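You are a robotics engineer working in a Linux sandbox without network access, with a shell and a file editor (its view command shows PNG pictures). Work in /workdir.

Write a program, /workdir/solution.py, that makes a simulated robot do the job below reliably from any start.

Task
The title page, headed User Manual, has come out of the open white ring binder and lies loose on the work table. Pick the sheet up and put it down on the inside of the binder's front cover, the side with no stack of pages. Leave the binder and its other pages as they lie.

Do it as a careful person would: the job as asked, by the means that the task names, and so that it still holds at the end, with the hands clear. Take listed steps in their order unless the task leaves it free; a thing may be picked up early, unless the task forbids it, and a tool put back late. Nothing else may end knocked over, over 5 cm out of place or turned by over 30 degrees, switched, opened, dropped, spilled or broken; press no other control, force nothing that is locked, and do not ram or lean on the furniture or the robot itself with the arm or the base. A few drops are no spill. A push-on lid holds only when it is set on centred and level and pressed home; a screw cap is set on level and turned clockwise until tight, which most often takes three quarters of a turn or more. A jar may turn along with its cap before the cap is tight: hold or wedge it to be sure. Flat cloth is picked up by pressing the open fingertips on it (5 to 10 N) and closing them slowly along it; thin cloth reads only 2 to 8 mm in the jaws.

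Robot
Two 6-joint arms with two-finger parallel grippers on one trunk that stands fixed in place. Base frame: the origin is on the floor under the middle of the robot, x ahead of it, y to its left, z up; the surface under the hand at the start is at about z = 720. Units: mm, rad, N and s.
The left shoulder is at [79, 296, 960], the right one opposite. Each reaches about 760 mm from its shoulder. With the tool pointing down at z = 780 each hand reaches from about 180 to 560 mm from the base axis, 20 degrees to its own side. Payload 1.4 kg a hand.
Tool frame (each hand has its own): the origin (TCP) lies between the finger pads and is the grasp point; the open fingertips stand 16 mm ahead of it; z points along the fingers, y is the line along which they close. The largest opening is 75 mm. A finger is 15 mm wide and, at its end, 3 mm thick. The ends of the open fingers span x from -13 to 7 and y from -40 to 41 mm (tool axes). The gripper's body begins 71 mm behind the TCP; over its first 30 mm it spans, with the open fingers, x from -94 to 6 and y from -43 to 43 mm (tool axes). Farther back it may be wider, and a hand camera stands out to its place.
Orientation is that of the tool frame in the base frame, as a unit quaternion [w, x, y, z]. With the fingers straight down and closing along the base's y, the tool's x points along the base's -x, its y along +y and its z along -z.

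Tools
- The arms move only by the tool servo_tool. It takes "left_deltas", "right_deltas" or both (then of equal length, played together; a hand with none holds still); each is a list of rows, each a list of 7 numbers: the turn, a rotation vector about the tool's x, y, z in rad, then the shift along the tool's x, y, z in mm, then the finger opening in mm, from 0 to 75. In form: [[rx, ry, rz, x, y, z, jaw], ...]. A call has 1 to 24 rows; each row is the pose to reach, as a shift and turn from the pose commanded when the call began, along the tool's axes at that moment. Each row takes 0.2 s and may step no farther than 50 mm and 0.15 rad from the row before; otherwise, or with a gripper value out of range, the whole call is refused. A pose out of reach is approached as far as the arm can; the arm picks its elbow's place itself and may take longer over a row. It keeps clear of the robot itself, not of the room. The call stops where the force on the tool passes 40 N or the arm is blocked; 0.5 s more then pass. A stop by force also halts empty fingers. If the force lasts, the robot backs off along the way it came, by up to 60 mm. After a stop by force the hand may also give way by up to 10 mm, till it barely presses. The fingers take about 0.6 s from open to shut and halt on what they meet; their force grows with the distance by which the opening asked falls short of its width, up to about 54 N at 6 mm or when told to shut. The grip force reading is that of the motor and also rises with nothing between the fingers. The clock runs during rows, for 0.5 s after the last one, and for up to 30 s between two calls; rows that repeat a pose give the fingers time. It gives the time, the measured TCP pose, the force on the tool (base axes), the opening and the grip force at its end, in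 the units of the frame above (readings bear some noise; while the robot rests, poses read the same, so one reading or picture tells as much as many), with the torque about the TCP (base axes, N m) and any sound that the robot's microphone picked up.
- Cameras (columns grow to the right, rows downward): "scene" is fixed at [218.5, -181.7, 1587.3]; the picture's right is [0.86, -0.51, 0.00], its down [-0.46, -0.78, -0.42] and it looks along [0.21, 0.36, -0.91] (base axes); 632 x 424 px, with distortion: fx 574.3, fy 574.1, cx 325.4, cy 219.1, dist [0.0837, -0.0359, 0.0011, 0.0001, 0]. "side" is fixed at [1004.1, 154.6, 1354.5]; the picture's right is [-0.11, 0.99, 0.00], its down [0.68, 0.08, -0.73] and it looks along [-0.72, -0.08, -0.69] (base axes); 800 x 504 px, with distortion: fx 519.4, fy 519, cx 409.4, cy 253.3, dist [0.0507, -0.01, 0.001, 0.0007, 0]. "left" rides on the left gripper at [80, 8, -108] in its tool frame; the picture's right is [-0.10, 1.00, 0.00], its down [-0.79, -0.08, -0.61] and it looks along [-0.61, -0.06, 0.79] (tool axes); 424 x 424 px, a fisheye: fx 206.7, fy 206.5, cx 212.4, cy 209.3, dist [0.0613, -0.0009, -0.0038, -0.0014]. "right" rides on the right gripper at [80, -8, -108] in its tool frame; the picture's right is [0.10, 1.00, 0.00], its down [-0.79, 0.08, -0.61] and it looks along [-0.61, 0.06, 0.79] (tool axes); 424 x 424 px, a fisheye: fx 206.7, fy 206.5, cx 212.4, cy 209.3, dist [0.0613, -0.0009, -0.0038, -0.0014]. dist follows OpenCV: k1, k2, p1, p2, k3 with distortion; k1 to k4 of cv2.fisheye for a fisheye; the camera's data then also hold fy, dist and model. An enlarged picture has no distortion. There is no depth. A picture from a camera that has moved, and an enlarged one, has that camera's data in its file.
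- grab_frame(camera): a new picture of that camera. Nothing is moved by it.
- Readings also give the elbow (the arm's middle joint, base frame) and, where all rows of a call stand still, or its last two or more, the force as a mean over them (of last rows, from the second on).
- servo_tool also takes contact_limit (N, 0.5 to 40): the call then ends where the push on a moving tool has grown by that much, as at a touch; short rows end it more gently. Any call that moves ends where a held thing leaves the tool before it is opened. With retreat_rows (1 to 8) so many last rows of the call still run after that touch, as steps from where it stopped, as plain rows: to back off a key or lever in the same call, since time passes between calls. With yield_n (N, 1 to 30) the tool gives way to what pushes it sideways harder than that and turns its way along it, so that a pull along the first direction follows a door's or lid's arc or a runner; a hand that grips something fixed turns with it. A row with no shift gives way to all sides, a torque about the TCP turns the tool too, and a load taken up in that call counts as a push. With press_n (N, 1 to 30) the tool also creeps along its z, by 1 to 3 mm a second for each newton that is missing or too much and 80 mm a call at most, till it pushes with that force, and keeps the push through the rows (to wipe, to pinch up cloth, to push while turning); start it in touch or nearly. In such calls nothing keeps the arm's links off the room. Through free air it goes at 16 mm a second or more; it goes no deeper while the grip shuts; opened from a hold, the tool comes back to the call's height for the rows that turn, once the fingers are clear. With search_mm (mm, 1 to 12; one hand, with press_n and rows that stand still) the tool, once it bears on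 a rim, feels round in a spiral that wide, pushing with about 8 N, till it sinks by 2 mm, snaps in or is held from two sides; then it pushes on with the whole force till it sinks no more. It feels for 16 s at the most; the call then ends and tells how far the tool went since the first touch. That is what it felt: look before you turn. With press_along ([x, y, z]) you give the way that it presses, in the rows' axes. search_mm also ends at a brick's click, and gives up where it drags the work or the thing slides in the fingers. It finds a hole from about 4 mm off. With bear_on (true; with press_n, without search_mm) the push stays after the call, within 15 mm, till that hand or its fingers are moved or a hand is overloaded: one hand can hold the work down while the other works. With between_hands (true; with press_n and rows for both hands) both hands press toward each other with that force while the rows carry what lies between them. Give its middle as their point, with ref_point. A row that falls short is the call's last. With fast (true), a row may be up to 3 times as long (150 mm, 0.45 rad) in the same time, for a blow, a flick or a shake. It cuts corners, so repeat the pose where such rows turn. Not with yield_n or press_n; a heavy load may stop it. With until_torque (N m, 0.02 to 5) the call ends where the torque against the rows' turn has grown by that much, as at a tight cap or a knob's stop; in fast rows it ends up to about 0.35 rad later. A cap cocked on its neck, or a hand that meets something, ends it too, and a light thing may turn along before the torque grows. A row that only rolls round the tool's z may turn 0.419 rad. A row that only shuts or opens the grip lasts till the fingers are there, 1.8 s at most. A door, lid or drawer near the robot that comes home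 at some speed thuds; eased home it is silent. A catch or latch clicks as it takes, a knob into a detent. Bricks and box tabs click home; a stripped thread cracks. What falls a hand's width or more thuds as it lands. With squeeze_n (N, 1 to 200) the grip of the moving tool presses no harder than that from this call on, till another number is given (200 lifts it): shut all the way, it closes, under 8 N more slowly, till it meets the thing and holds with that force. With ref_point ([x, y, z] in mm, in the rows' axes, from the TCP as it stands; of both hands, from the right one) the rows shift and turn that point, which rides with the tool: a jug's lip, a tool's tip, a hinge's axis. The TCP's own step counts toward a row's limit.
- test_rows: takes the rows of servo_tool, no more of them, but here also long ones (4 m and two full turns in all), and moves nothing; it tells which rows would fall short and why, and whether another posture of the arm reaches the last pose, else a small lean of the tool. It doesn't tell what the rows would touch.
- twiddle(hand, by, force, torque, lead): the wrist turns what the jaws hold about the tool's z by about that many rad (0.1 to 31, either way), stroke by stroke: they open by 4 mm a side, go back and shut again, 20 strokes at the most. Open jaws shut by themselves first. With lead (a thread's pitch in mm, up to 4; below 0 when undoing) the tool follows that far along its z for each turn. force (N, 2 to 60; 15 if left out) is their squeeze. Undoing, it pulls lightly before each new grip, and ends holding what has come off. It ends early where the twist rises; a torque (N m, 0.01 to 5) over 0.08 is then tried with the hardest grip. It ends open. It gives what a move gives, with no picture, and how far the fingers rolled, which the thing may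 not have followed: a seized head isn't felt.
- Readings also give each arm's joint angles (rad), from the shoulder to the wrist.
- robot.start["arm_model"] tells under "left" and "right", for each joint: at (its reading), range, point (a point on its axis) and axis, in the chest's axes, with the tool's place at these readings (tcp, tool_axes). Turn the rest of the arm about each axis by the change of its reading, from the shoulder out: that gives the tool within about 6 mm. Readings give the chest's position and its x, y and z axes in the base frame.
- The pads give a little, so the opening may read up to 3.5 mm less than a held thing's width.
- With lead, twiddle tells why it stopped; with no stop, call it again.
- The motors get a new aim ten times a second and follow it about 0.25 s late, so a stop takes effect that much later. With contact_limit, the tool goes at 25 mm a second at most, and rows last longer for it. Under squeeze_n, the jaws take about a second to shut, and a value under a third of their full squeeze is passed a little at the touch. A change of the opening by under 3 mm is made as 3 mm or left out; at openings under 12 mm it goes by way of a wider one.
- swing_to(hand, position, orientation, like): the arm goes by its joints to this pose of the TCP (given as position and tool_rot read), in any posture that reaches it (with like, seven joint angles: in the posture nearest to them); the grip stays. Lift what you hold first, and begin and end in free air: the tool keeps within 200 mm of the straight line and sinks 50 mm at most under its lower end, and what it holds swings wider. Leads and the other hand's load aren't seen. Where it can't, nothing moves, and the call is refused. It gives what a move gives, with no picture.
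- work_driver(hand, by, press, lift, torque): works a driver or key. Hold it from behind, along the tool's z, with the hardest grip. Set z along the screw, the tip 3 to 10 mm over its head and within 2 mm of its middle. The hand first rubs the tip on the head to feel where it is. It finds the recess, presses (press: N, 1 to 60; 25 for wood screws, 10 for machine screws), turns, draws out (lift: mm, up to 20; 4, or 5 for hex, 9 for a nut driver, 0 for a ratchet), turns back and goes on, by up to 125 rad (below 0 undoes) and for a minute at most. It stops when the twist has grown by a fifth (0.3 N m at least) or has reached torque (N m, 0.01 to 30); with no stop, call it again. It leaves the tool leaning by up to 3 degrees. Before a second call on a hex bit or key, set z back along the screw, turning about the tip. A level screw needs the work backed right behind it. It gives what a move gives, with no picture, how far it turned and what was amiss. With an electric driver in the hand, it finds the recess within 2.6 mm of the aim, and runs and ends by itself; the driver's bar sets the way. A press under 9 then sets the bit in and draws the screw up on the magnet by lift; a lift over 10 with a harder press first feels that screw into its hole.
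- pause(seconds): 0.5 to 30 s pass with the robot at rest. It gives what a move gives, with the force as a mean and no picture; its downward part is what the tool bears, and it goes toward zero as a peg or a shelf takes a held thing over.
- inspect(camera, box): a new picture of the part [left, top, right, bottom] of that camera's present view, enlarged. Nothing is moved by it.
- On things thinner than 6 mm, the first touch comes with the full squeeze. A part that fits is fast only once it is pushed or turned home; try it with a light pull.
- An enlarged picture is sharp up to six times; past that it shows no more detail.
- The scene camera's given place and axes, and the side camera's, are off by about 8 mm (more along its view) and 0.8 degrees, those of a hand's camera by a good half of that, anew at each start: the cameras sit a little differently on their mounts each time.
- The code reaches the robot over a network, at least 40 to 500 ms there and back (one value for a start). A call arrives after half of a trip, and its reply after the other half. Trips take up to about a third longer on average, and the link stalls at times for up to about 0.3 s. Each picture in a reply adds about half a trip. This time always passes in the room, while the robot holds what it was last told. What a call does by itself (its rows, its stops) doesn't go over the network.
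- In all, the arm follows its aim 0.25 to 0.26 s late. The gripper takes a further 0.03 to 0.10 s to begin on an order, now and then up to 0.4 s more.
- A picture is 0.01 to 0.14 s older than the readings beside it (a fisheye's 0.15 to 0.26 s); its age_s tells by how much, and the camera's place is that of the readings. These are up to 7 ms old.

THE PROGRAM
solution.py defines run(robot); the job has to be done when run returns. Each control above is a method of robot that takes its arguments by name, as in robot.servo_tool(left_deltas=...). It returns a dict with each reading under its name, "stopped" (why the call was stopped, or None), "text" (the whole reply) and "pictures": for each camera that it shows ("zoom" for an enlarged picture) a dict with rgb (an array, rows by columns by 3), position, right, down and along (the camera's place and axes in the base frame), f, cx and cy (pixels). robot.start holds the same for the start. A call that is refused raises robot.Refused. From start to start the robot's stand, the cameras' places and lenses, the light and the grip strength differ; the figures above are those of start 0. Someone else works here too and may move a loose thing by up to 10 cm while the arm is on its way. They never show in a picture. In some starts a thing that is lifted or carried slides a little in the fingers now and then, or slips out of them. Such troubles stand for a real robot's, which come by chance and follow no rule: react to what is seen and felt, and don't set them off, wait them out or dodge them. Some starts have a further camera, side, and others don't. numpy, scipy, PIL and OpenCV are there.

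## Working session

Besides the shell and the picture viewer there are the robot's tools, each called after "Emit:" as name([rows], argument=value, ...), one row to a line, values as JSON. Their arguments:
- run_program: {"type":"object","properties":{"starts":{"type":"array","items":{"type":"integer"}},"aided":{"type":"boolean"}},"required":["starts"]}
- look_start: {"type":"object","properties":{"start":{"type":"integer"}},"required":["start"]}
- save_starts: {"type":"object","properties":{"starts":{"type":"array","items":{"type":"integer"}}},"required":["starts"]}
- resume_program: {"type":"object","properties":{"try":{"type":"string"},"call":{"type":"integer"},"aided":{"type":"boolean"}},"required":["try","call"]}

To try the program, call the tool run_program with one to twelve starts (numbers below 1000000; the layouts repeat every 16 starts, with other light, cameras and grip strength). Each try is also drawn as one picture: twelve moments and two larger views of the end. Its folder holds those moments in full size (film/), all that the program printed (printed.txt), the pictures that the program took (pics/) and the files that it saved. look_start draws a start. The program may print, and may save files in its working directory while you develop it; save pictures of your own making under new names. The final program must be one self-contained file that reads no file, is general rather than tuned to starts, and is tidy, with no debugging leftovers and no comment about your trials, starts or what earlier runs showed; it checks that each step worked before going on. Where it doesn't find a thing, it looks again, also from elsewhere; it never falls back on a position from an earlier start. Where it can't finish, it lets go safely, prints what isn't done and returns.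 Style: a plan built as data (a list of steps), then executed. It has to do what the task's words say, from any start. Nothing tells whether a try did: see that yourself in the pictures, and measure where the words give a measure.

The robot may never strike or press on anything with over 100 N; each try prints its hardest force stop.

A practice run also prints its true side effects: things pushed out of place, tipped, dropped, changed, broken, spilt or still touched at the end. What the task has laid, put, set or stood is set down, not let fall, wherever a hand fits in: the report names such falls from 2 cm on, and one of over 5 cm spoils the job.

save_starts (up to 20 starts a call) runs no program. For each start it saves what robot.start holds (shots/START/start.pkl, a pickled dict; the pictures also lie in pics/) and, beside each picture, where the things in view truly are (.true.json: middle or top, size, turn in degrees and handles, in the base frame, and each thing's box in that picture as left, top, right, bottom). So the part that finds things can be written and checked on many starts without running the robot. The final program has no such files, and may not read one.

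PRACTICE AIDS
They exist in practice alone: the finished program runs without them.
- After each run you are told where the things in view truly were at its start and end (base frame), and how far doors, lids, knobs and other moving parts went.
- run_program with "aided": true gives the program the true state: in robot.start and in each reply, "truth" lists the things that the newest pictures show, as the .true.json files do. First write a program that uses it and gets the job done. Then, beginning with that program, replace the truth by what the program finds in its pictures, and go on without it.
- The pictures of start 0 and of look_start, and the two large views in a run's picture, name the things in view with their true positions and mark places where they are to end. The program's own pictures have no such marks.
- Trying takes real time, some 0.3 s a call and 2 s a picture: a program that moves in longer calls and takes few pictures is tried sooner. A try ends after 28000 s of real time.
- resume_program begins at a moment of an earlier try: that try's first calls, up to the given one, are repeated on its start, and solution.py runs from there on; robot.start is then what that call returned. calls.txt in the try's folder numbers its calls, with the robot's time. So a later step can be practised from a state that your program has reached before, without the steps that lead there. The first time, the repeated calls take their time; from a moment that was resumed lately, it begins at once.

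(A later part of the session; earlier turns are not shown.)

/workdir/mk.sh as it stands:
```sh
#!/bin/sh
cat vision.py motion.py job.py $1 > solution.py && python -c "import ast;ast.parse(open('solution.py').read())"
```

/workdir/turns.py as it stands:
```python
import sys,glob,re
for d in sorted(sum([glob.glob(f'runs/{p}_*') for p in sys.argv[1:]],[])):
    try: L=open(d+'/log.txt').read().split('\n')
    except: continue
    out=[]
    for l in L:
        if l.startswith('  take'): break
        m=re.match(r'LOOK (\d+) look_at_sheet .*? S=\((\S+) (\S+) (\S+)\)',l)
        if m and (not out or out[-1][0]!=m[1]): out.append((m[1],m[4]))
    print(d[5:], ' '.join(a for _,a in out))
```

```bash
cd /workdir && python turns.py 023; for d in runs/023_start101 runs/023_start8; do grep -E "LOOK.*(look_at)" $d/log.txt | sed 's/\[\[.*|/|/' | cut -c1-170 | uniq; echo; done
```

```text
023_start101 4.7 20.8 23.3 45.8 43.8 44.1
023_start8 4.0 8.2 17.2 35.3 42.4 42.6
LOOK 3 look_at_sheet B=(292 1 4.5) S=(645 162 4.7) rel=(364 133 0.2) E=(868 520 -2.3) | dB (-8 7 -1.1) dS (-7 2 -1.3) truerel (366 131 0.4)
LOOK 5 look_at_sheet B=(285 -0 4.1) S=(579 403 20.8) rel=(322 381 16.7) E=(657 523 -2.8) | dB  dS (-8 -0 -1.3) truerel 
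LOOK 7 look_at_sheet B=(283 -3 4.0) S=(540 471 23.3) rel=(288 455 19.3) E=None | dB  dS (-7 -2 -1.1) truerel 
LOOK 9 look_at_sheet B=(285 -1 4.1) S=(571 406 45.8) rel=(314 386 41.7) E=(663 521 -2.7) | dB  dS (-7 -1 -1.3) truerel 
LOOK 11 look_at_sheet B=(281 0 3.9) S=(539 481 43.8) rel=(290 462 39.9) E=(348 538 -3.3) | dB  dS (-8 3 -0.7) truerel 
LOOK 12 look_at_cover B=(291 -5 4.2) S=(544 479 44.0) rel=(287 464 39.8) E=None | dB (-9 1 -1.4) dS (-3 1 -0.5) truerel (293 458 38.9)
LOOK 13 look_at_sheet B=(284 0 4.3) S=(539 482 44.1) rel=(290 461 39.8) E=(348 537 -2.3) | dB  dS (-8 4 -0.4) truerel 
LOOK 13 look_at_sheet B=(284 0 4.3) S=(539 482 44.1) rel=(290 461 39.8) E=(348 537 -2.4) | dB  dS (-8 4 -0.4) truerel 
LOOK 14 look_at_cover B=(294 -4 3.9) S=(317 144 3.9) rel=(33 147 -0.1) E=None | dB (-6 2 -1.7) dS (-3 4 -1.4) truerel (35 144 -0.3)
LOOK 16 look_at_cover B=(294 -4 4.2) S=(286 140 5.6) rel=(3 145 1.4) E=None | dB (-6 3 -1.4) dS (-2 5 -2.0) truerel (3 142 2.0)

LOOK 3 look_at_sheet B=(345 -58 3.6) S=(699 98 4.0) rel=(363 134 0.4) E=(862 453 -3.4) | dB (-5 -1 -2.0) dS (-2 -12 -2.0) truerel (366 132 0.4)
LOOK 5 look_at_sheet B=(337 -51 3.4) S=(604 310 8.2) rel=(288 344 4.9) E=(682 469 -3.3) | dB  dS (-2 -4 -2.2) truerel 
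LOOK 7 look_at_sheet B=(333 -53 3.3) S=(570 418 17.2) rel=(263 456 13.9) E=(350 488 -2.9) | dB  dS (-0 -4 -2.1) truerel 
LOOK 9 look_at_sheet B=(336 -50 3.3) S=(595 358 35.3) rel=(282 393 32.1) E=(694 468 -3.4) | dB  dS (1 -3 -2.2) truerel 
LOOK 11 look_at_sheet B=(332 -49 3.2) S=(563 426 42.4) rel=(257 461 39.1) E=(366 488 -3.1) | dB  dS (-1 -0 -1.7) truerel 
LOOK 12 look_at_cover B=(343 -66 3.4) S=(574 413 42.8) rel=(259 464 39.3) E=None | dB (-7 -9 -2.2) dS (10 -13 -1.3) truerel (260 460 38.4)
LOOK 13 look_at_sheet B=(336 -50 3.5) S=(564 426 42.6) rel=(258 461 39.1) E=(370 487 -3.2) | dB  dS (0 0 -1.4) truerel 
LOOK 14 look_at_cover B=(341 -68 3.5) S=(334 87 3.6) rel=(2 155 0.1) E=None | dB (-9 -12 -2.1) dS (-4 -9 -2.4) truerel (3 152 0.4)
LOOK 16 look_at_cover B=(342 -69 3.5) S=(335 72 4.1) rel=(1 141 0.6) E=None | dB (-8 -13 -2.1) dS (-4 -9 -2.4) truerel (2 138 0.9)
```

```bash
cd /workdir && ./mk.sh && cp solution.py final_v2.py && grep -n "truth\|open(\|pickle" solution.py
```

```text
(no output)
```

Emit:
run_program(starts=[2206,3411,5028,7377,9130,12543,20488,31009,47062,58315,64124,80653])

```text
start 2206: the program ran to its end; ended at 146 s after 81 calls; force stops 0; side effects: none; picture: runs/024_start2206/film.png
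truly, at the start (base frame, mm): user manual page middle [751.0, 168.0, 720.0], its own corners [[602.0, 253.0, 720.0], [624.0, 38.0, 720.0], [901.0, 67.0, 720.0], [879.0, 282.0, 720.0]], 100% lying open; open front cover of the binder top [388.0, 118.0, 723.0], turned 96.0 degrees; ring lever middle [254.0, -21.0, 731.0], turned to -0.0 degrees (shut 0.0, open 40.0); binder ring half middle [401.0, -17.0, 743.0], turned to -0.0 degrees (shut 0.0, open 20.0); binder ring half middle [399.0, 4.0, 743.0], turned to -0.0 degrees (shut 0.0, open 20.0); important information page middle [409.0, -108.0, 727.0], its own corners [[261.0, -21.0, 732.0], [281.0, -236.0, 725.0], [559.0, -211.0, 725.0], [539.0, 4.0, 732.0]], 100% lying open; ring binder middle [400.0, -6.0, 724.0], turned 96.0 degrees; setting up page middle [411.0, -107.0, 726.0], its own corners [[262.0, -22.0, 731.0], [283.0, -237.0, 725.0], [561.0, -209.0, 725.0], [540.0, 6.0, 731.0]], 100% lying open; spare parts page middle [411.0, -107.0, 725.0], its own corners [[262.0, -22.0, 730.0], [284.0, -237.0, 724.0], [562.0, -208.0, 724.0], [540.0, 7.0, 730.0]], 100% lying open; binder front cover middle [387.0, 136.0, 721.0], turned to 0.0 degrees (shut 97.0, open 0.0); binder back cover middle [414.0, -149.0, 721.0], turned to 0.0 degrees (shut 97.0, open 0.0); ring lever middle [547.0, 8.0, 731.0], turned to -0.0 degrees (shut 0.0, open 40.0)
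truly, at the end (base frame, mm): user manual page middle [386.0, 138.0, 723.0], its own corners [[235.0, 221.0, 723.0], [260.0, 6.0, 723.0], [538.0, 39.0, 723.0], [512.0, 253.0, 723.0]], 100% lying open; open front cover of the binder top [388.0, 118.0, 723.0], turned 96.0 degrees; binder front cover middle [387.0, 136.0, 721.0], turned to 0.0 degrees (shut 97.0, open 0.0); binder ring half middle [399.0, 4.0, 743.0], turned to -0.0 degrees (shut 0.0, open 20.0); binder back cover middle [414.0, -149.0, 721.0], turned to 0.0 degrees (shut 97.0, open 0.0); eraser middle [550.0, -550.0, 726.0], turned 90.0 degrees; binder ring half middle [401.0, -17.0, 743.0], turned to -0.0 degrees (shut 0.0, open 20.0); ring binder middle [400.0, -6.0, 724.0], turned 96.0 degrees; important information page middle [409.0, -108.0, 727.0], its own corners [[261.0, -21.0, 732.0], [281.0, -236.0, 726.0], [559.0, -211.0, 725.0], [539.0, 4.0, 732.0]], 100% lying open; setting up page middle [411.0, -107.0, 726.0], its own corners [[262.0, -22.0, 731.0], [283.0, -237.0, 725.0], [561.0, -209.0, 725.0], [540.0, 6.0, 732.0]], 100% lying open; service record page middle [409.0, -107.0, 725.0], its own corners [[261.0, -20.0, 731.0], [281.0, -235.0, 724.0], [559.0, -210.0, 724.0], [539.0, 5.0, 730.0]], 100% lying open; spare parts page middle [411.0, -107.0, 725.0], its own corners [[262.0, -22.0, 730.0], [284.0, -237.0, 724.0], [562.0, -208.0, 724.0], [540.0, 7.0, 730.0]], 100% lying open; ring lever middle [254.0, -21.0, 731.0], turned to -0.0 degrees (shut 0.0, open 40.0)
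truly, parts that move: ring lever turns from 0 (shut) to 40 (open) degrees: -0 at the start, -0 to -0 on the way, -0 at the end; binder ring half turns from 0 (shut) to 20 (open) degrees: -0 at the start, -0 to -0 on the way, -0 at the end; binder ring half turns from 0 (shut) to 20 (open) degrees: -0 at the start, -0 to -0 on the way, -0 at the end; binder front cover turns from 97 (shut) to 0 (open) degrees: 0 at the start, 0 to 0 on the way, 0 at the end; binder back cover turns from 97 (shut) to 0 (open) degrees: 0 at the start, 0 to 0 on the way, 0 at the end; ring lever turns from 0 (shut) to 40 (open) degrees: -0 at the start, -0 to -0 on the way, -0 at the end; ring lever turns from 0 (shut) to 40 (open) degrees: -0 at the start, -0 to -0 on the way, -0 at the end; pen button slides from 0 (shut) to 6 (open) mm: -0 at the start, -0 to -0 on the way, -0 at the end
The title page lies on the inside of the front cover.

start 3411: the program ran to its end; ended at 157 s after 78 calls; force stops 0; side effects: none; picture: runs/024_start3411/film.png
truly, at the start (base frame, mm): user manual page middle [751.0, 168.0, 720.0], its own corners [[602.0, 253.0, 720.0], [624.0, 38.0, 720.0], [901.0, 67.0, 720.0], [879.0, 282.0, 720.0]], 100% lying open; open front cover of the binder top [388.0, 118.0, 723.0], turned 96.0 degrees; binder ring half middle [401.0, -17.0, 743.0], turned to -0.0 degrees (shut 0.0, open 20.0); binder ring half middle [399.0, 4.0, 743.0], turned to -0.0 degrees (shut 0.0, open 20.0); ring lever middle [254.0, -21.0, 731.0], turned to -0.0 degrees (shut 0.0, open 40.0); ring binder middle [400.0, -6.0, 724.0], turned 96.0 degrees; important information page middle [409.0, -108.0, 727.0], its own corners [[261.0, -21.0, 732.0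], [281.0, -236.0, 725.0], [559.0, -211.0, 725.0], [539.0, 4.0, 732.0]], 100% lying open; setting up page middle [411.0, -107.0, 726.0], its own corners [[262.0, -22.0, 731.0], [283.0, -237.0, 725.0], [561.0, -209.0, 725.0], [540.0, 6.0, 731.0]], 100% lying open; service record page middle [409.0, -107.0, 725.0], its own corners [[262.0, -20.0, 731.0], [281.0, -235.0, 724.0], [559.0, -210.0, 724.0], [539.0, 5.0, 730.0]], 100% lying open; daily checks page middle [410.0, -107.0, 726.0], its own corners [[262.0, -21.0, 731.0], [283.0, -236.0, 724.0], [560.0, -209.0, 724.0], [540.0, 6.0, 731.0]], 100% lying open; fault log page middle [410.0, -107.0, 725.0], its own corners [[261.0, -20.0, 729.0], [281.0, -235.0, 724.0], [559.0, -210.0, 724.0], [539.0, 5.0, 729.0]], 100% lying open; spare parts page middle [411.0, -107.0, 725.0], its own corners [[262.0, -22.0, 730.0], [284.0, -237.0, 724.0], [562.0, -208.0, 724.0], [540.0, 7.0, 730.0]], 100% lying open; binder back cover middle [414.0, -149.0, 721.0], turned to 0.0 degrees (shut 97.0, open 0.0); binder front cover middle [387.0, 136.0, 721.0], turned to 0.0 degrees (shut 97.0, open 0.0); ring lever middle [547.0, 8.0, 731.0], turned to -0.0 degrees (shut 0.0, open 40.0); ballpoint pen middle [688.0, -205.0, 725.0], turned 41.0 degrees
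truly, at the end (base frame, mm): user manual page middle [388.0, 137.0, 723.0], its own corners [[239.0, 223.0, 723.0], [260.0, 8.0, 723.0], [538.0, 36.0, 723.0], [516.0, 251.0, 723.0]], 100% lying open; open front cover of the binder top [388.0, 119.0, 723.0], turned 96.0 degrees; binder front cover middle [386.0, 137.0, 721.0], turned to 0.0 degrees (shut 97.0, open 0.0); binder ring half middle [399.0, 5.0, 743.0], turned to -0.0 degrees (shut 0.0, open 20.0); binder back cover middle [414.0, -148.0, 721.0], turned to 0.0 degrees (shut 97.0, open 0.0); eraser middle [550.0, -550.0, 726.0], turned 90.0 degrees; binder ring half middle [401.0, -16.0, 743.0], turned to -0.0 degrees (shut 0.0, open 20.0); ring binder middle [400.0, -6.0, 724.0], turned 96.0 degrees; important information page middle [409.0, -107.0, 727.0], its own corners [[261.0, -20.0, 731.0], [281.0, -235.0, 726.0], [558.0, -210.0, 725.0], [539.0, 5.0, 731.0]], 100% lying open; setting up page middle [411.0, -106.0, 726.0], its own corners [[262.0, -21.0, 731.0], [283.0, -236.0, 725.0], [561.0, -208.0, 725.0], [539.0, 7.0, 731.0]], 100% lying open; service record page middle [409.0, -106.0, 725.0], its own corners [[261.0, -19.0, 730.0], [281.0, -234.0, 724.0], [559.0, -209.0, 724.0], [539.0, 6.0, 730.0]], 100% lying open; daily checks page middle [410.0, -106.0, 726.0], its own corners [[262.0, -20.0, 730.0], [283.0, -235.0, 724.0], [560.0, -208.0, 724.0], [539.0, 7.0, 731.0]], 100% lying open; fault log page middle [409.0, -106.0, 725.0], its own corners [[261.0, -19.0, 729.0], [281.0, -234.0, 724.0], [559.0, -209.0, 724.0], [539.0, 6.0, 729.0]], 100% lying open; spare parts page middle [411.0, -106.0, 725.0], its own corners [[262.0, -21.0, 729.0], [284.0, -236.0, 724.0], [562.0, -207.0, 724.0],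 [539.0, 8.0, 730.0]], 100% lying open; ring lever middle [254.0, -20.0, 731.0], turned to -0.0 degrees (shut 0.0, open 40.0)
truly, parts that move: binder ring half turns from 0 (shut) to 20 (open) degrees: -0 at the start, -0 to -0 on the way, -0 at the end; binder ring half turns from 0 (shut) to 20 (open) degrees: -0 at the start, -0 to -0 on the way, -0 at the end; ring lever turns from 0 (shut) to 40 (open) degrees: -0 at the start, -0 to -0 on the way, -0 at the end; binder back cover turns from 97 (shut) to 0 (open) degrees: 0 at the start, 0 to 0 on the way, 0 at the end; binder front cover turns from 97 (shut) to 0 (open) degrees: 0 at the start, 0 to 0 on the way, 0 at the end; ring lever turns from 0 (shut) to 40 (open) degrees: -0 at the start, -0 to -0 on the way, -0 at the end; ring lever turns from 0 (shut) to 40 (open) degrees: -0 at the start, -0 to -0 on the way, -0 at the end; pen button slides from 0 (shut) to 6 (open) mm: -0 at the start, -0 to -0 on the way, -0 at the end
The title page lies on the inside of the front cover.

start 5028: the program ran to its end; ended at 137 s after 77 calls; force stops 0; side effects: none; picture: runs/024_start5028/film.png
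truly, at the start (base frame, mm): user manual page middle [701.0, 118.0, 720.0], its own corners [[552.0, 203.0, 720.0], [574.0, -12.0, 720.0], [851.0, 17.0, 720.0], [829.0, 232.0, 720.0]], 100% lying open; open front cover of the binder top [338.0, 68.0, 723.0], turned 96.0 degrees; binder ring half middle [349.0, -46.0, 743.0], turned to -0.0 degrees (shut 0.0, open 20.0); binder ring half middle [352.0, -67.0, 743.0], turned to -0.0 degrees (shut 0.0, open 20.0); ring lever middle [204.0, -71.0, 731.0], turned to -0.0 degrees (shut 0.0, open 40.0); binder front cover middle [337.0, 86.0, 721.0], turned to 0.0 degrees (shut 97.0, open 0.0); ring binder middle [350.0, -56.0, 724.0], turned 96.0 degrees; important information page middle [359.0, -158.0, 727.0], its own corners [[211.0, -71.0, 732.0], [231.0, -286.0, 725.0], [509.0, -261.0, 725.0], [489.0, -46.0, 732.0]], 100% lying open; setting up page middle [361.0, -157.0, 726.0], its own corners [[212.0, -72.0, 731.0], [233.0, -287.0, 725.0], [511.0, -259.0, 725.0], [490.0, -44.0, 731.0]], 100% lying open; spare parts page middle [361.0, -157.0, 725.0], its own corners [[212.0, -72.0, 730.0], [234.0, -287.0, 724.0], [512.0, -258.0, 724.0], [490.0, -43.0, 730.0]], 100% lying open; binder back cover middle [364.0, -199.0, 721.0], turned to 0.0 degrees (shut 97.0, open 0.0); ring lever middle [497.0, -42.0, 731.0], turned to -0.0 degrees (shut 0.0, open 40.0)
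truly, at the end (base frame, mm): user manual page middle [336.0, 87.0, 723.0], its own corners [[186.0, 171.0, 723.0], [210.0, -44.0, 723.0], [487.0, -13.0, 723.0], [464.0, 202.0, 723.0]], 100% lying open; open front cover of the binder top [338.0, 68.0, 723.0], turned 96.0 degrees; binder front cover middle [337.0, 86.0, 721.0], turned to 0.0 degrees (shut 97.0, open 0.0); binder back cover middle [364.0, -199.0, 721.0], turned to 0.0 degrees (shut 97.0, open 0.0); important information page middle [359.0, -158.0, 727.0], its own corners [[211.0, -71.0, 732.0], [231.0, -286.0, 725.0], [509.0, -261.0, 725.0], [489.0, -46.0, 732.0]], 100% lying open; setting up page middle [361.0, -157.0, 726.0], its own corners [[212.0, -72.0, 731.0], [233.0, -287.0, 725.0], [511.0, -259.0, 725.0], [490.0, -44.0, 732.0]], 100% lying open; service record page middle [359.0, -157.0, 725.0], its own corners [[212.0, -70.0, 731.0], [231.0, -285.0, 724.0], [509.0, -260.0, 724.0], [489.0, -45.0, 730.0]], 100% lying open; spare parts page middle [361.0, -157.0, 725.0], its own corners [[212.0, -72.0, 730.0], [234.0, -287.0, 724.0], [512.0, -258.0, 724.0], [490.0, -43.0, 730.0]], 100% lying open; eraser middle [500.0, -600.0, 726.0], turned 90.0 degrees; ring lever middle [204.0, -71.0, 731.0], turned to -0.0 degrees (shut 0.0, open 40.0); binder ring half middle [352.0, -67.0, 743.0], turned to -0.0 degrees (shut 0.0, open 20.0); binder ring half middle [349.0, -46.0, 743.0], turned to -0.0 degrees (shut 0.0, open 20.0)
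truly, parts that move: binder ring half turns from 0 (shut) to 20 (open) degrees: -0 at the start, -0 to -0 on the way, -0 at the end; binder ring half turns from 0 (shut) to 20 (open) degrees: -0 at the start, -0 to -0 on the way, -0 at the end; ring lever turns from 0 (shut) to 40 (open) degrees: -0 at the start, -0 to -0 on the way, -0 at the end; binder front cover turns from 97 (shut) to 0 (open) degrees: 0 at the start, 0 to 0 on the way, 0 at the end; binder back cover turns from 97 (shut) to 0 (open) degrees: 0 at the start, 0 to 0 on the way, 0 at the end; ring lever turns from 0 (shut) to 40 (open) degrees: -0 at the start, -0 to -0 on the way, -0 at the end; ring lever turns from 0 (shut) to 40 (open) degrees: -0 at the start, -0 to -0 on the way, -0 at the end; pen button slides from 0 (shut) to 6 (open) mm: -0 at the start, -0 to -0 on the way, -0 at the end
The title page lies on the inside of the front cover.

start 7377: the program ran to its end; ended at 172 s after 96 calls; force stops 0; side effects: none; picture: runs/024_start7377/film.png
truly, at the start (base frame, mm): user manual page middle [651.0, 168.0, 720.0], its own corners [[502.0, 253.0, 720.0], [524.0, 38.0, 720.0], [801.0, 67.0, 720.0], [779.0, 282.0, 720.0]], 100% lying open; open front cover of the binder top [288.0, 118.0, 723.0], turned 96.0 degrees; binder ring half middle [301.0, -17.0, 743.0], turned to -0.0 degrees (shut 0.0, open 20.0); binder ring half middle [299.0, 4.0, 743.0], turned to -0.0 degrees (shut 0.0, open 20.0); ring binder middle [300.0, -7.0, 724.0], turned 96.0 degrees; binder front cover middle [287.0, 136.0, 721.0], turned to 0.0 degrees (shut 97.0, open 0.0); important information page middle [309.0, -108.0, 727.0], its own corners [[161.0, -21.0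, 732.0], [181.0, -236.0, 725.0], [458.0, -211.0, 725.0], [439.0, 4.0, 732.0]], 100% lying open; setting up page middle [311.0, -108.0, 726.0], its own corners [[162.0, -22.0, 731.0], [183.0, -237.0, 725.0], [461.0, -209.0, 725.0], [440.0, 6.0, 731.0]], 100% lying open; daily checks page middle [310.0, -107.0, 726.0], its own corners [[162.0, -22.0, 731.0], [183.0, -236.0, 724.0], [460.0, -209.0, 724.0], [440.0, 5.0, 731.0]], 100% lying open; service record page middle [309.0, -107.0, 725.0], its own corners [[161.0, -21.0, 731.0], [181.0, -235.0, 724.0], [459.0, -210.0, 724.0], [439.0, 5.0, 730.0]], 100% lying open; spare parts page middle [311.0, -107.0, 725.0], its own corners [[162.0, -22.0, 730.0], [184.0, -237.0, 724.0], [462.0, -208.0, 724.0], [440.0, 6.0, 730.0]], 100% lying open; fault log page middle [309.0, -107.0, 725.0], its own corners [[161.0, -21.0, 729.0], [181.0, -235.0, 724.0], [459.0, -210.0, 724.0], [439.0, 5.0, 729.0]], 100% lying open; ring lever middle [154.0, -21.0, 731.0], turned to -0.0 degrees (shut 0.0, open 40.0); binder back cover middle [314.0, -149.0, 721.0], turned to 0.0 degrees (shut 97.0, open 0.0); ring lever middle [447.0, 8.0, 731.0], turned to -0.0 degrees (shut 0.0, open 40.0); ballpoint pen middle [588.0, -205.0, 725.0], turned 41.0 degrees
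truly, at the end (base frame, mm): user manual page middle [286.0, 139.0, 723.0], its own corners [[142.0, 232.0, 723.0], [153.0, 16.0, 723.0], [431.0, 30.0, 723.0], [420.0, 246.0, 723.0]], 100% lying open; open front cover of the binder top [288.0, 118.0, 723.0], turned 96.0 degrees; binder front cover middle [287.0, 136.0, 721.0], turned to 0.0 degrees (shut 97.0, open 0.0); eraser middle [450.0, -550.0, 726.0], turned 90.0 degrees; binder back cover middle [314.0, -149.0, 721.0], turned to 0.0 degrees (shut 97.0, open 0.0); binder ring half middle [299.0, 4.0, 743.0], turned to -0.0 degrees (shut 0.0, open 20.0); important information page middle [309.0, -108.0, 727.0], its own corners [[161.0, -21.0, 732.0], [181.0, -236.0, 726.0], [458.0, -211.0, 725.0], [439.0, 4.0, 732.0]], 100% lying open; setting up page middle [311.0, -108.0, 726.0], its own corners [[162.0, -22.0, 731.0], [183.0, -237.0, 725.0], [461.0, -209.0, 725.0], [440.0, 6.0, 732.0]], 100% lying open; spare parts page middle [311.0, -107.0, 725.0], its own corners [[162.0, -22.0, 730.0], [184.0, -237.0, 724.0], [462.0, -208.0, 724.0], [440.0, 6.0, 730.0]], 100% lying open; binder ring half middle [301.0, -17.0, 743.0], turned to -0.0 degrees (shut 0.0, open 20.0); ring lever middle [447.0, 8.0, 731.0], turned to -0.0 degrees (shut 0.0, open 40.0); ring binder middle [300.0, -7.0, 724.0], turned 96.0 degrees; highlighter middle [605.0, -550.0, 728.0], turned 90.0 degrees
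truly, parts that move: binder ring half turns from 0 (shut) to 20 (open) degrees: -0 at the start, -0 to -0 on the way, -0 at the end; binder ring half turns from 0 (shut) to 20 (open) degrees: -0 at the start, -0 to -0 on the way, -0 at the end; binder front cover turns from 97 (shut) to 0 (open) degrees: 0 at the start, 0 to 0 on the way, 0 at the end; ring lever turns from 0 (shut) to 40 (open) degrees: -0 at the start, -0 to -0 on the way, -0 at the end; binder back cover turns from 97 (shut) to 0 (open) degrees: 0 at the start, 0 to 0 on the way, 0 at the end; ring lever turns from 0 (shut) to 40 (open) degrees: -0 at the start, -0 to -0 on the way, -0 at the end; pen button slides from 0 (shut) to 6 (open) mm: -0 at the start, -0 to -0 on the way, -0 at the end; ring lever turns from 0 (shut) to 40 (open) degrees: -0 at the start, -0 to -0 on the way, -0 at the end
The title page lies on the inside of the front cover.

start 9130: the program ran to its end; ended at 160 s after 77 calls; force stops 0; side effects: none; picture: runs/024_start9130/film.png
truly, at the start (base frame, mm): user manual page middle [701.0, 218.0, 720.0], its own corners [[552.0, 303.0, 720.0], [574.0, 88.0, 720.0], [851.0, 117.0, 720.0], [829.0, 332.0, 720.0]], 100% lying open; open front cover of the binder top [338.0, 168.0, 723.0], turned 96.0 degrees; binder ring half middle [351.0, 33.0, 743.0], turned to -0.0 degrees (shut 0.0, open 20.0); binder ring half middle [349.0, 54.0, 743.0], turned to -0.0 degrees (shut 0.0, open 20.0); ring lever middle [204.0, 29.0, 731.0], turned to -0.0 degrees (shut 0.0, open 40.0); ring binder middle [350.0, 44.0, 724.0], turned 96.0 degrees; important information page middle [359.0, -58.0, 727.0], its own corners [[211.0, 29.0, 732.0],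 [231.0, -186.0, 725.0], [509.0, -161.0, 725.0], [489.0, 54.0, 732.0]], 100% lying open; setting up page middle [361.0, -57.0, 726.0], its own corners [[212.0, 28.0, 731.0], [233.0, -187.0, 725.0], [511.0, -159.0, 725.0], [490.0, 56.0, 731.0]], 100% lying open; service record page middle [359.0, -57.0, 725.0], its own corners [[211.0, 30.0, 731.0], [231.0, -185.0, 724.0], [509.0, -160.0, 724.0], [489.0, 55.0, 730.0]], 100% lying open; fault log page middle [359.0, -57.0, 725.0], its own corners [[211.0, 30.0, 729.0], [231.0, -185.0, 724.0], [509.0, -160.0, 724.0], [489.0, 55.0, 729.0]], 100% lying open; spare parts page middle [361.0, -57.0, 725.0], its own corners [[212.0, 28.0, 730.0], [234.0, -187.0, 724.0], [512.0, -158.0, 724.0], [490.0, 57.0, 730.0]], 100% lying open; binder back cover middle [364.0, -99.0, 721.0], turned to 0.0 degrees (shut 97.0, open 0.0); binder front cover middle [337.0, 186.0, 721.0], turned to 0.0 degrees (shut 97.0, open 0.0); ring lever middle [497.0, 58.0, 731.0], turned to -0.0 degrees (shut 0.0, open 40.0)
truly, at the end (base frame, mm): user manual page middle [336.0, 187.0, 723.0], its own corners [[187.0, 272.0, 723.0], [210.0, 57.0, 723.0], [487.0, 86.0, 723.0], [465.0, 301.0, 723.0]], 100% lying open; open front cover of the binder top [338.0, 168.0, 723.0], turned 96.0 degrees; binder front cover middle [337.0, 186.0, 721.0], turned to 0.0 degrees (shut 97.0, open 0.0); binder ring half middle [349.0, 54.0, 743.0], turned to -0.0 degrees (shut 0.0, open 20.0); eraser middle [500.0, -500.0, 726.0], turned 90.0 degrees; binder ring half middle [352.0, 33.0, 743.0], turned to -0.0 degrees (shut 0.0, open 20.0); ring binder middle [350.0, 44.0, 724.0], turned 96.0 degrees; ring lever middle [497.0, 58.0, 731.0], turned to -0.0 degrees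 (shut 0.0, open 40.0); ring lever middle [204.0, 29.0, 731.0], turned to -0.0 degrees (shut 0.0, open 40.0); binder back cover middle [364.0, -99.0, 721.0], turned to 0.0 degrees (shut 97.0, open 0.0)
truly, parts that move: binder ring half turns from 0 (shut) to 20 (open) degrees: -0 at the start, -0 to -0 on the way, -0 at the end; binder ring half turns from 0 (shut) to 20 (open) degrees: -0 at the start, -0 to -0 on the way, -0 at the end; ring lever turns from 0 (shut) to 40 (open) degrees: -0 at the start, -0 to -0 on the way, -0 at the end; binder back cover turns from 97 (shut) to 0 (open) degrees: 0 at the start, 0 to 0 on the way, 0 at the end; binder front cover turns from 97 (shut) to 0 (open) degrees: 0 at the start, 0 to 0 on the way, 0 at the end; ring lever turns from 0 (shut) to 40 (open) degrees: -0 at the start, -0 to -0 on the way, -0 at the end; pen button slides from 0 (shut) to 6 (open) mm: -0 at the start, -0 to -0 on the way, -0 at the end; ring lever turns from 0 (shut) to 40 (open) degrees: -0 at the start, -0 to -0 on the way, -0 at the end
The title page lies on the inside of the front cover.

start 12543: the program ran to its end; ended at 173 s after 79 calls; force stops 0; side effects: none; picture: runs/024_start12543/film.png
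truly, at the start (base frame, mm): user manual page middle [751.0, 168.0, 720.0], its own corners [[602.0, 253.0, 720.0], [624.0, 38.0, 720.0], [901.0, 67.0, 720.0], [879.0, 282.0, 720.0]], 100% lying open; open front cover of the binder top [388.0, 118.0, 723.0], turned 96.0 degrees; ring lever middle [254.0, -21.0, 731.0], turned to -0.0 degrees (shut 0.0, open 40.0); binder ring half middle [399.0, 4.0, 743.0], turned to -0.0 degrees (shut 0.0, open 20.0); binder ring half middle [401.0, -17.0, 743.0], turned to -0.0 degrees (shut 0.0, open 20.0); ring binder middle [400.0, -7.0, 724.0], turned 96.0 degrees; binder front cover middle [387.0, 136.0, 721.0], turned to 0.0 degrees (shut 97.0, open 0.0); important information page middle [409.0, -108.0, 727.0], its own corners [[261.0, -21.0, 732.0], [281.0, -236.0, 725.0], [558.0, -211.0, 725.0], [539.0, 4.0, 732.0]], 100% lying open; service record page middle [409.0, -107.0, 725.0], its own corners [[261.0, -21.0, 731.0], [281.0, -235.0, 724.0], [559.0, -210.0, 724.0], [539.0, 5.0, 730.0]], 100% lying open; setting up page middle [411.0, -108.0, 726.0], its own corners [[262.0, -22.0, 731.0], [283.0, -237.0, 725.0], [561.0, -209.0, 725.0], [540.0, 6.0, 731.0]], 100% lying open; fault log page middle [409.0, -107.0, 725.0], its own corners [[261.0, -21.0, 729.0], [281.0, -235.0, 724.0], [559.0, -210.0, 724.0], [539.0, 5.0, 729.0]], 100% lying open; spare parts page middle [411.0, -107.0, 725.0], its own corners [[262.0, -22.0, 730.0], [284.0, -237.0, 724.0], [562.0, -208.0, 724.0], [540.0, 6.0, 730.0]], 100% lying open; binder back cover middle [414.0, -149.0, 721.0], turned to 0.0 degrees (shut 97.0, open 0.0); ring lever middle [547.0, 8.0, 731.0], turned to -0.0 degrees (shut 0.0, open 40.0)
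truly, at the end (base frame, mm): user manual page middle [388.0, 137.0, 723.0], its own corners [[240.0, 223.0, 723.0], [260.0, 8.0, 723.0], [538.0, 35.0, 723.0], [517.0, 250.0, 723.0]], 100% lying open; open front cover of the binder top [388.0, 118.0, 723.0], turned 95.0 degrees; binder front cover middle [387.0, 136.0, 721.0], turned to 0.0 degrees (shut 97.0, open 0.0); binder ring half middle [399.0, 4.0, 743.0], turned to -0.0 degrees (shut 0.0, open 20.0); eraser middle [550.0, -550.0, 726.0], turned 90.0 degrees; binder back cover middle [414.0, -149.0, 721.0], turned to 0.0 degrees (shut 97.0, open 0.0); binder ring half middle [401.0, -17.0, 743.0], turned to -0.0 degrees (shut 0.0, open 20.0); ring binder middle [400.0, -7.0, 724.0], turned 95.0 degrees; ring lever middle [254.0, -21.0, 731.0], turned to -0.0 degrees (shut 0.0, open 40.0); important information page middle [409.0, -108.0, 727.0], its own corners [[261.0, -21.0, 732.0], [281.0, -236.0, 725.0], [558.0, -211.0, 725.0], [539.0, 4.0, 732.0]], 100% lying open; setting up page middle [411.0, -108.0, 726.0], its own corners [[262.0, -22.0, 731.0], [283.0, -237.0, 725.0], [561.0, -209.0, 725.0], [540.0, 6.0, 732.0]], 100% lying open; service record page middle [409.0, -107.0, 726.0], its own corners [[261.0, -20.0, 731.0], [281.0, -235.0, 724.0], [559.0, -210.0, 724.0], [539.0, 5.0, 730.0]], 100% lying open; spare parts page middle [411.0, -107.0, 725.0], its own corners [[262.0, -22.0, 730.0], [284.0, -237.0, 724.0], [562.0, -208.0, 724.0], [540.0, 6.0, 730.0]], 100% lying open
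truly, parts that move: ring lever turns from 0 (shut) to 40 (open) degrees: -0 at the start, -0 to -0 on the way, -0 at the end; binder ring half turns from 0 (shut) to 20 (open) degrees: -0 at the start, -0 to -0 on the way, -0 at the end; binder ring half turns from 0 (shut) to 20 (open) degrees: -0 at the start, -0 to -0 on the way, -0 at the end; binder front cover turns from 97 (shut) to 0 (open) degrees: 0 at the start, 0 to 0 on the way, 0 at the end; binder back cover turns from 97 (shut) to 0 (open) degrees: 0 at the start, 0 to 0 on the way, 0 at the end; ring lever turns from 0 (shut) to 40 (open) degrees: -0 at the start, -0 to -0 on the way, -0 at the end; ring lever turns from 0 (shut) to 40 (open) degrees: -0 at the start, -0 to -0 on the way, -0 at the end; pen button slides from 0 (shut) to 6 (open) mm: -0 at the start, -0 to -0 on the way, -0 at the end
The title page lies on the inside of the front cover.

start 20488: the program ran to its end; ended at 165 s after 76 calls; force stops 0; side effects: none; picture: runs/024_start20488/film.png
truly, at the start (base frame, mm): user manual page middle [701.0, 118.0, 720.0], its own corners [[552.0, 203.0, 720.0], [574.0, -12.0, 720.0], [851.0, 17.0, 720.0], [829.0, 232.0, 720.0]], 100% lying open; open front cover of the binder top [338.0, 68.0, 723.0], turned 96.0 degrees; binder ring half middle [352.0, -67.0, 743.0], turned to -0.0 degrees (shut 0.0, open 20.0); binder ring half middle [349.0, -46.0, 743.0], turned to -0.0 degrees (shut 0.0, open 20.0); ring binder middle [350.0, -56.0, 724.0], turned 96.0 degrees; important information page middle [359.0, -158.0, 727.0], its own corners [[211.0, -71.0, 732.0], [231.0, -286.0, 725.0], [509.0, -261.0, 725.0], [489.0, -46.0, 732.0]], 100% lying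 open; setting up page middle [361.0, -157.0, 726.0], its own corners [[212.0, -72.0, 731.0], [233.0, -287.0, 725.0], [511.0, -259.0, 725.0], [490.0, -44.0, 731.0]], 100% lying open; service record page middle [359.0, -157.0, 725.0], its own corners [[212.0, -70.0, 731.0], [231.0, -285.0, 724.0], [509.0, -260.0, 724.0], [489.0, -45.0, 730.0]], 100% lying open; spare parts page middle [361.0, -157.0, 725.0], its own corners [[212.0, -72.0, 730.0], [234.0, -287.0, 724.0], [512.0, -258.0, 724.0], [490.0, -43.0, 730.0]], 100% lying open; fault log page middle [360.0, -157.0, 725.0], its own corners [[211.0, -70.0, 729.0], [231.0, -285.0, 724.0], [509.0, -260.0, 724.0], [489.0, -45.0, 729.0]], 100% lying open; ring lever middle [204.0, -71.0, 731.0], turned to -0.0 degrees (shut 0.0, open 40.0); binder back cover middle [364.0, -199.0, 721.0], turned to 0.0 degrees (shut 97.0, open 0.0); binder front cover middle [337.0, 86.0, 721.0], turned to 0.0 degrees (shut 97.0, open 0.0); ring lever middle [497.0, -42.0, 731.0], turned to -0.0 degrees (shut 0.0, open 40.0); ballpoint pen middle [638.0, -255.0, 725.0], turned 41.0 degrees; pen button middle [684.0, -212.0, 725.0], slid to -0.0 (shut 0.0, open 6.0)
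truly, at the end (base frame, mm): user manual page middle [334.0, 90.0, 723.0], its own corners [[185.0, 176.0, 723.0], [206.0, -39.0, 723.0], [484.0, -12.0, 723.0], [463.0, 203.0, 723.0]], 100% lying open; open front cover of the binder top [338.0, 68.0, 723.0], turned 96.0 degrees; binder front cover middle [337.0, 86.0, 721.0], turned to 0.0 degrees (shut 97.0, open 0.0); binder back cover middle [364.0, -199.0, 721.0], turned to 0.0 degrees (shut 97.0, open 0.0); important information page middle [359.0, -158.0, 727.0], its own corners [[211.0, -71.0, 732.0], [231.0, -286.0, 726.0], [509.0, -261.0, 725.0], [489.0, -46.0, 732.0]], 100% lying open; setting up page middle [361.0, -157.0, 726.0], its own corners [[212.0, -72.0, 731.0], [233.0, -287.0, 725.0], [511.0, -259.0, 725.0], [490.0, -44.0, 732.0]], 100% lying open; spare parts page middle [361.0, -157.0, 725.0], its own corners [[212.0, -72.0, 730.0], [234.0, -287.0, 724.0], [512.0, -258.0, 724.0], [490.0, -43.0, 730.0]], 100% lying open; eraser middle [500.0, -600.0, 726.0], turned 90.0 degrees; ring lever middle [204.0, -71.0, 731.0], turned to -0.0 degrees (shut 0.0, open 40.0); binder ring half middle [349.0, -46.0, 743.0], turned to -0.0 degrees (shut 0.0, open 20.0); binder ring half middle [352.0, -67.0, 743.0], turned to -0.0 degrees (shut 0.0, open 20.0)
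truly, parts that move: binder ring half turns from 0 (shut) to 20 (open) degrees: -0 at the start, -0 to -0 on the way, -0 at the end; binder ring half turns from 0 (shut) to 20 (open) degrees: -0 at the start, -0 to -0 on the way, -0 at the end; ring lever turns from 0 (shut) to 40 (open) degrees: -0 at the start, -0 to -0 on the way, -0 at the end; binder back cover turns from 97 (shut) to 0 (open) degrees: 0 at the start, 0 to 0 on the way, 0 at the end; binder front cover turns from 97 (shut) to 0 (open) degrees: 0 at the start, 0 to 0 on the way, 0 at the end; ring lever turns from 0 (shut) to 40 (open) degrees: -0 at the start, -0 to -0 on the way, -0 at the end; pen button slides from 0 (shut) to 6 (open) mm: -0 at the start, -0 to -0 on the way, -0 at the end; ring lever turns from 0 (shut) to 40 (open) degrees: -0 at the start, -0 to -0 on the way, -0 at the end
The title page lies on the inside of the front cover.

start 31009: the program ran to its end; ended at 200 s after 107 calls; force stops 0; side effects: none; picture: runs/024_start31009/film.png
truly, at the start (base frame, mm): user manual page middle [651.0, 168.0, 720.0], its own corners [[502.0, 253.0, 720.0], [524.0, 38.0, 720.0], [801.0, 67.0, 720.0], [779.0, 282.0, 720.0]], 100% lying open; open front cover of the binder top [288.0, 118.0, 723.0], turned 96.0 degrees; binder ring half middle [301.0, -17.0, 743.0], turned to -0.0 degrees (shut 0.0, open 20.0); binder ring half middle [299.0, 4.0, 743.0], turned to -0.0 degrees (shut 0.0, open 20.0); ring binder middle [300.0, -7.0, 724.0], turned 96.0 degrees; important information page middle [309.0, -108.0, 727.0], its own corners [[161.0, -21.0, 732.0], [181.0, -236.0, 725.0], [458.0, -211.0, 725.0], [439.0, 4.0, 732.0]], 100% lying open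; setting up page middle [311.0, -108.0, 726.0], its own corners [[162.0, -22.0, 731.0], [183.0, -237.0, 725.0], [461.0, -209.0, 725.0], [440.0, 6.0, 731.0]], 100% lying open; daily checks page middle [310.0, -107.0, 726.0], its own corners [[162.0, -22.0, 731.0], [183.0, -236.0, 724.0], [460.0, -209.0, 724.0], [440.0, 5.0, 731.0]], 100% lying open; service record page middle [309.0, -107.0, 725.0], its own corners [[161.0, -21.0, 731.0], [181.0, -235.0, 724.0], [459.0, -210.0, 724.0], [439.0, 5.0, 730.0]], 100% lying open; spare parts page middle [311.0, -107.0, 725.0], its own corners [[162.0, -22.0, 730.0], [184.0, -237.0, 724.0], [462.0, -208.0, 724.0], [440.0, 6.0, 730.0]], 100% lying open; fault log page middle [309.0, -107.0, 725.0], its own corners [[161.0, -21.0, 729.0], [181.0, -235.0, 724.0], [459.0, -210.0, 724.0], [439.0, 5.0, 729.0]], 100% lying open; ring lever middle [154.0, -21.0, 731.0], turned to -0.0 degrees (shut 0.0, open 40.0); binder back cover middle [314.0, -149.0, 721.0], turned to 0.0 degrees (shut 97.0, open 0.0); binder front cover middle [287.0, 136.0, 721.0], turned to 0.0 degrees (shut 97.0, open 0.0); ring lever middle [447.0, 8.0, 731.0], turned to -0.0 degrees (shut 0.0, open 40.0); ballpoint pen middle [588.0, -205.0, 725.0], turned 41.0 degrees
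truly, at the end (base frame, mm): user manual page middle [281.0, 135.0, 723.0], its own corners [[134.0, 225.0, 723.0], [150.0, 9.0, 723.0], [428.0, 29.0, 723.0], [413.0, 245.0, 723.0]], 100% lying open; open front cover of the binder top [283.0, 112.0, 723.0], turned 97.0 degrees; binder front cover middle [281.0, 130.0, 721.0], turned to 0.0 degrees (shut 97.0, open 0.0); eraser middle [450.0, -550.0, 726.0], turned 90.0 degrees; binder back cover middle [314.0, -154.0, 721.0], turned to 0.0 degrees (shut 97.0, open 0.0); important information page middle [308.0, -113.0, 727.0], its own corners [[159.0, -28.0, 731.0], [182.0, -243.0, 726.0], [459.0, -213.0, 725.0], [436.0, 1.0, 731.0]], 100% lying open; setting up page middle [309.0, -112.0, 726.0], its own corners [[159.0, -30.0, 730.0], [185.0, -244.0, 725.0], [462.0, -211.0, 725.0], [436.0, 3.0, 731.0]], 100% lying open; daily checks page middle [309.0, -112.0, 726.0], its own corners [[159.0, -29.0, 730.0], [184.0, -243.0, 724.0], [461.0, -211.0, 724.0], [436.0, 3.0, 730.0]], 100% lying open; service record page middle [308.0, -112.0, 725.0], its own corners [[159.0, -28.0, 730.0], [182.0, -243.0, 724.0], [459.0, -212.0, 724.0], [436.0, 2.0, 730.0]], 100% lying open; spare parts page middle [310.0, -112.0, 725.0], its own corners [[159.0, -30.0, 729.0], [185.0, -244.0, 724.0], [462.0, -210.0, 724.0], [436.0, 4.0, 730.0]], 100% lying open; binder ring half middle [296.0, -1.0, 743.0], turned to -0.0 degrees (shut 0.0, open 20.0); ring lever middle [444.0, 5.0, 731.0], turned to -0.0 degrees (shut 0.0, open 40.0); binder ring half middle [298.0, -23.0, 743.0], turned to -0.0 degrees (shut 0.0, open 20.0); ring binder middle [297.0, -12.0, 724.0], turned 97.0 degrees; highlighter middle [605.0, -550.0, 728.0], turned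 90.0 degrees
truly, parts that move: binder ring half turns from 0 (shut) to 20 (open) degrees: -0 at the start, -0 to -0 on the way, -0 at the end; binder ring half turns from 0 (shut) to 20 (open) degrees: -0 at the start, -0 to -0 on the way, -0 at the end; ring lever turns from 0 (shut) to 40 (open) degrees: -0 at the start, -0 to -0 on the way, -0 at the end; binder back cover turns from 97 (shut) to 0 (open) degrees: 0 at the start, 0 to 0 on the way, 0 at the end; binder front cover turns from 97 (shut) to 0 (open) degrees: 0 at the start, 0 to 0 on the way, 0 at the end; ring lever turns from 0 (shut) to 40 (open) degrees: -0 at the start, -0 to -0 on the way, -0 at the end; pen button slides from 0 (shut) to 6 (open) mm: -0 at the start, -0 to -0 on the way, -0 at the end; ring lever turns from 0 (shut) to 40 (open) degrees: -0 at the start, -0 to -0 on the way, -0 at the end
The title page lies on the inside of the front cover.

start 47062: the program ran to its end; ended at 144 s after 76 calls; force stops 0; side effects: none; picture: runs/024_start47062/film.png
truly, at the start (base frame, mm): user manual page middle [701.0, 218.0, 720.0], its own corners [[552.0, 303.0, 720.0], [574.0, 88.0, 720.0], [851.0, 117.0, 720.0], [829.0, 332.0, 720.0]], 100% lying open; open front cover of the binder top [338.0, 168.0, 723.0], turned 96.0 degrees; binder ring half middle [351.0, 33.0, 743.0], turned to -0.0 degrees (shut 0.0, open 20.0); binder ring half middle [349.0, 54.0, 743.0], turned to -0.0 degrees (shut 0.0, open 20.0); ring lever middle [204.0, 29.0, 731.0], turned to -0.0 degrees (shut 0.0, open 40.0); important information page middle [359.0, -58.0, 727.0], its own corners [[211.0, 29.0, 732.0], [231.0, -186.0, 725.0], [508.0, -161.0, 725.0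], [489.0, 54.0, 732.0]], 100% lying open; setting up page middle [361.0, -58.0, 726.0], its own corners [[212.0, 28.0, 731.0], [233.0, -187.0, 725.0], [511.0, -159.0, 725.0], [490.0, 56.0, 731.0]], 100% lying open; spare parts page middle [361.0, -57.0, 725.0], its own corners [[212.0, 28.0, 730.0], [234.0, -187.0, 724.0], [512.0, -158.0, 724.0], [490.0, 56.0, 730.0]], 100% lying open; ring binder middle [350.0, 43.0, 724.0], turned 96.0 degrees; binder back cover middle [364.0, -99.0, 721.0], turned to 0.0 degrees (shut 97.0, open 0.0); binder front cover middle [337.0, 186.0, 721.0], turned to 0.0 degrees (shut 97.0, open 0.0); ring lever middle [497.0, 58.0, 731.0], turned to -0.0 degrees (shut 0.0, open 40.0)
truly, at the end (base frame, mm): user manual page middle [336.0, 190.0, 723.0], its own corners [[188.0, 277.0, 723.0], [207.0, 62.0, 723.0], [485.0, 87.0, 723.0], [466.0, 302.0, 723.0]], 100% lying open; open front cover of the binder top [338.0, 168.0, 723.0], turned 95.0 degrees; binder front cover middle [337.0, 186.0, 721.0], turned to 0.0 degrees (shut 97.0, open 0.0); binder ring half middle [349.0, 54.0, 743.0], turned to -0.0 degrees (shut 0.0, open 20.0); eraser middle [500.0, -500.0, 726.0], turned 90.0 degrees; binder ring half middle [351.0, 33.0, 743.0], turned to -0.0 degrees (shut 0.0, open 20.0); ring binder middle [350.0, 44.0, 724.0], turned 95.0 degrees; ring lever middle [497.0, 58.0, 731.0], turned to -0.0 degrees (shut 0.0, open 40.0); ring lever middle [204.0, 29.0, 731.0], turned to -0.0 degrees (shut 0.0, open 40.0); binder back cover middle [364.0, -99.0, 721.0], turned to 0.0 degrees (shut 97.0, open 0.0); important information page middle [359.0, -58.0, 727.0], its own corners [[211.0, 29.0, 732.0], [231.0, -186.0, 725.0], [508.0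, -161.0, 725.0], [489.0, 54.0, 732.0]], 100% lying open; setting up page middle [361.0, -58.0, 726.0], its own corners [[212.0, 28.0, 731.0], [233.0, -187.0, 725.0], [511.0, -159.0, 725.0], [490.0, 56.0, 732.0]], 100% lying open; service record page middle [359.0, -57.0, 726.0], its own corners [[211.0, 30.0, 731.0], [231.0, -185.0, 724.0], [509.0, -160.0, 724.0], [489.0, 55.0, 730.0]], 100% lying open
truly, parts that move: binder ring half turns from 0 (shut) to 20 (open) degrees: -0 at the start, -0 to -0 on the way, -0 at the end; binder ring half turns from 0 (shut) to 20 (open) degrees: -0 at the start, -0 to -0 on the way, -0 at the end; ring lever turns from 0 (shut) to 40 (open) degrees: -0 at the start, -0 to -0 on the way, -0 at the end; binder back cover turns from 97 (shut) to 0 (open) degrees: 0 at the start, 0 to 0 on the way, 0 at the end; binder front cover turns from 97 (shut) to 0 (open) degrees: 0 at the start, 0 to 0 on the way, 0 at the end; ring lever turns from 0 (shut) to 40 (open) degrees: -0 at the start, -0 to -0 on the way, -0 at the end; ring lever turns from 0 (shut) to 40 (open) degrees: -0 at the start, -0 to -0 on the way, -0 at the end; binder ring half turns from 0 (shut) to 20 (open) degrees: -0 at the start, -0 to -0 on the way, -0 at the end
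The title page lies on the inside of the front cover.

start 58315: the program ran to its end; ended at 152 s after 80 calls; force stops 0; side effects: none; picture: runs/024_start58315/film.png
truly, at the start (base frame, mm): user manual page middle [751.0, 168.0, 720.0], its own corners [[602.0, 253.0, 720.0], [624.0, 38.0, 720.0], [901.0, 67.0, 720.0], [879.0, 282.0, 720.0]], 100% lying open; open front cover of the binder top [388.0, 118.0, 723.0], turned 96.0 degrees; ring lever middle [254.0, -21.0, 731.0], turned to -0.0 degrees (shut 0.0, open 40.0); binder front cover middle [387.0, 136.0, 721.0], turned to 0.0 degrees (shut 97.0, open 0.0); binder ring half middle [401.0, -17.0, 743.0], turned to -0.0 degrees (shut 0.0, open 20.0); binder ring half middle [399.0, 4.0, 743.0], turned to -0.0 degrees (shut 0.0, open 20.0); ring binder middle [400.0, -6.0, 724.0], turned 96.0 degrees; important information page middle [409.0, -108.0, 727.0], its own corners [[261.0, -21.0, 732.0], [281.0, -236.0, 725.0], [559.0, -211.0, 725.0], [539.0, 4.0, 732.0]], 100% lying open; service record page middle [409.0, -107.0, 725.0], its own corners [[262.0, -20.0, 731.0], [281.0, -235.0, 724.0], [559.0, -210.0, 724.0], [539.0, 5.0, 730.0]], 100% lying open; setting up page middle [411.0, -107.0, 726.0], its own corners [[262.0, -22.0, 731.0], [283.0, -237.0, 725.0], [561.0, -209.0, 725.0], [540.0, 6.0, 731.0]], 100% lying open; fault log page middle [410.0, -107.0, 725.0], its own corners [[261.0, -20.0, 729.0], [281.0, -235.0, 724.0], [559.0, -210.0, 724.0], [539.0, 5.0, 729.0]], 100% lying open; spare parts page middle [411.0, -107.0, 725.0], its own corners [[262.0, -22.0, 730.0], [284.0, -237.0, 724.0], [562.0, -208.0, 724.0], [540.0, 7.0, 730.0]], 100% lying open;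 binder back cover middle [414.0, -149.0, 721.0], turned to 0.0 degrees (shut 97.0, open 0.0); ring lever middle [547.0, 8.0, 731.0], turned to -0.0 degrees (shut 0.0, open 40.0)
truly, at the end (base frame, mm): user manual page middle [385.0, 138.0, 723.0], its own corners [[236.0, 223.0, 723.0], [258.0, 8.0, 723.0], [535.0, 36.0, 723.0], [514.0, 251.0, 723.0]], 100% lying open; open front cover of the binder top [388.0, 118.0, 723.0], turned 96.0 degrees; binder front cover middle [387.0, 136.0, 721.0], turned to 0.0 degrees (shut 97.0, open 0.0); binder ring half middle [399.0, 4.0, 743.0], turned to -0.0 degrees (shut 0.0, open 20.0); binder back cover middle [414.0, -149.0, 721.0], turned to 0.0 degrees (shut 97.0, open 0.0); eraser middle [550.0, -550.0, 726.0], turned 90.0 degrees; binder ring half middle [402.0, -17.0, 743.0], turned to -0.0 degrees (shut 0.0, open 20.0); ring binder middle [400.0, -6.0, 724.0], turned 96.0 degrees; important information page middle [409.0, -108.0, 727.0], its own corners [[261.0, -21.0, 731.0], [281.0, -235.0, 726.0], [559.0, -211.0, 725.0], [539.0, 4.0, 732.0]], 100% lying open; setting up page middle [411.0, -107.0, 726.0], its own corners [[262.0, -22.0, 731.0], [283.0, -237.0, 725.0], [561.0, -209.0, 725.0], [540.0, 6.0, 731.0]], 100% lying open; service record page middle [409.0, -107.0, 725.0], its own corners [[261.0, -20.0, 731.0], [281.0, -235.0, 724.0], [559.0, -210.0, 724.0], [539.0, 5.0, 730.0]], 100% lying open; spare parts page middle [411.0, -107.0, 725.0], its own corners [[262.0, -22.0, 729.0], [284.0, -236.0, 724.0], [562.0, -208.0, 724.0], [540.0, 7.0, 730.0]], 100% lying open; ring lever middle [254.0, -21.0, 731.0], turned to -0.0 degrees (shut 0.0, open 40.0)
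truly, parts that move: ring lever turns from 0 (shut) to 40 (open) degrees: -0 at the start, -0 to -0 on the way, -0 at the end; binder front cover turns from 97 (shut) to 0 (open) degrees: 0 at the start, 0 to 0 on the way, 0 at the end; binder ring half turns from 0 (shut) to 20 (open) degrees: -0 at the start, -0 to -0 on the way, -0 at the end; binder ring half turns from 0 (shut) to 20 (open) degrees: -0 at the start, -0 to -0 on the way, -0 at the end; binder back cover turns from 97 (shut) to 0 (open) degrees: 0 at the start, 0 to 0 on the way, 0 at the end; ring lever turns from 0 (shut) to 40 (open) degrees: -0 at the start, -0 to -0 on the way, -0 at the end; ring lever turns from 0 (shut) to 40 (open) degrees: -0 at the start, -0 to -0 on the way, -0 at the end; binder ring half turns from 0 (shut) to 20 (open) degrees: -0 at the start, -0 to -0 on the way, -0 at the end
The title page lies on the inside of the front cover.

start 64124: the program ran to its end; ended at 141 s after 91 calls; force stops 0; side effects: none; picture: runs/024_start64124/film.png
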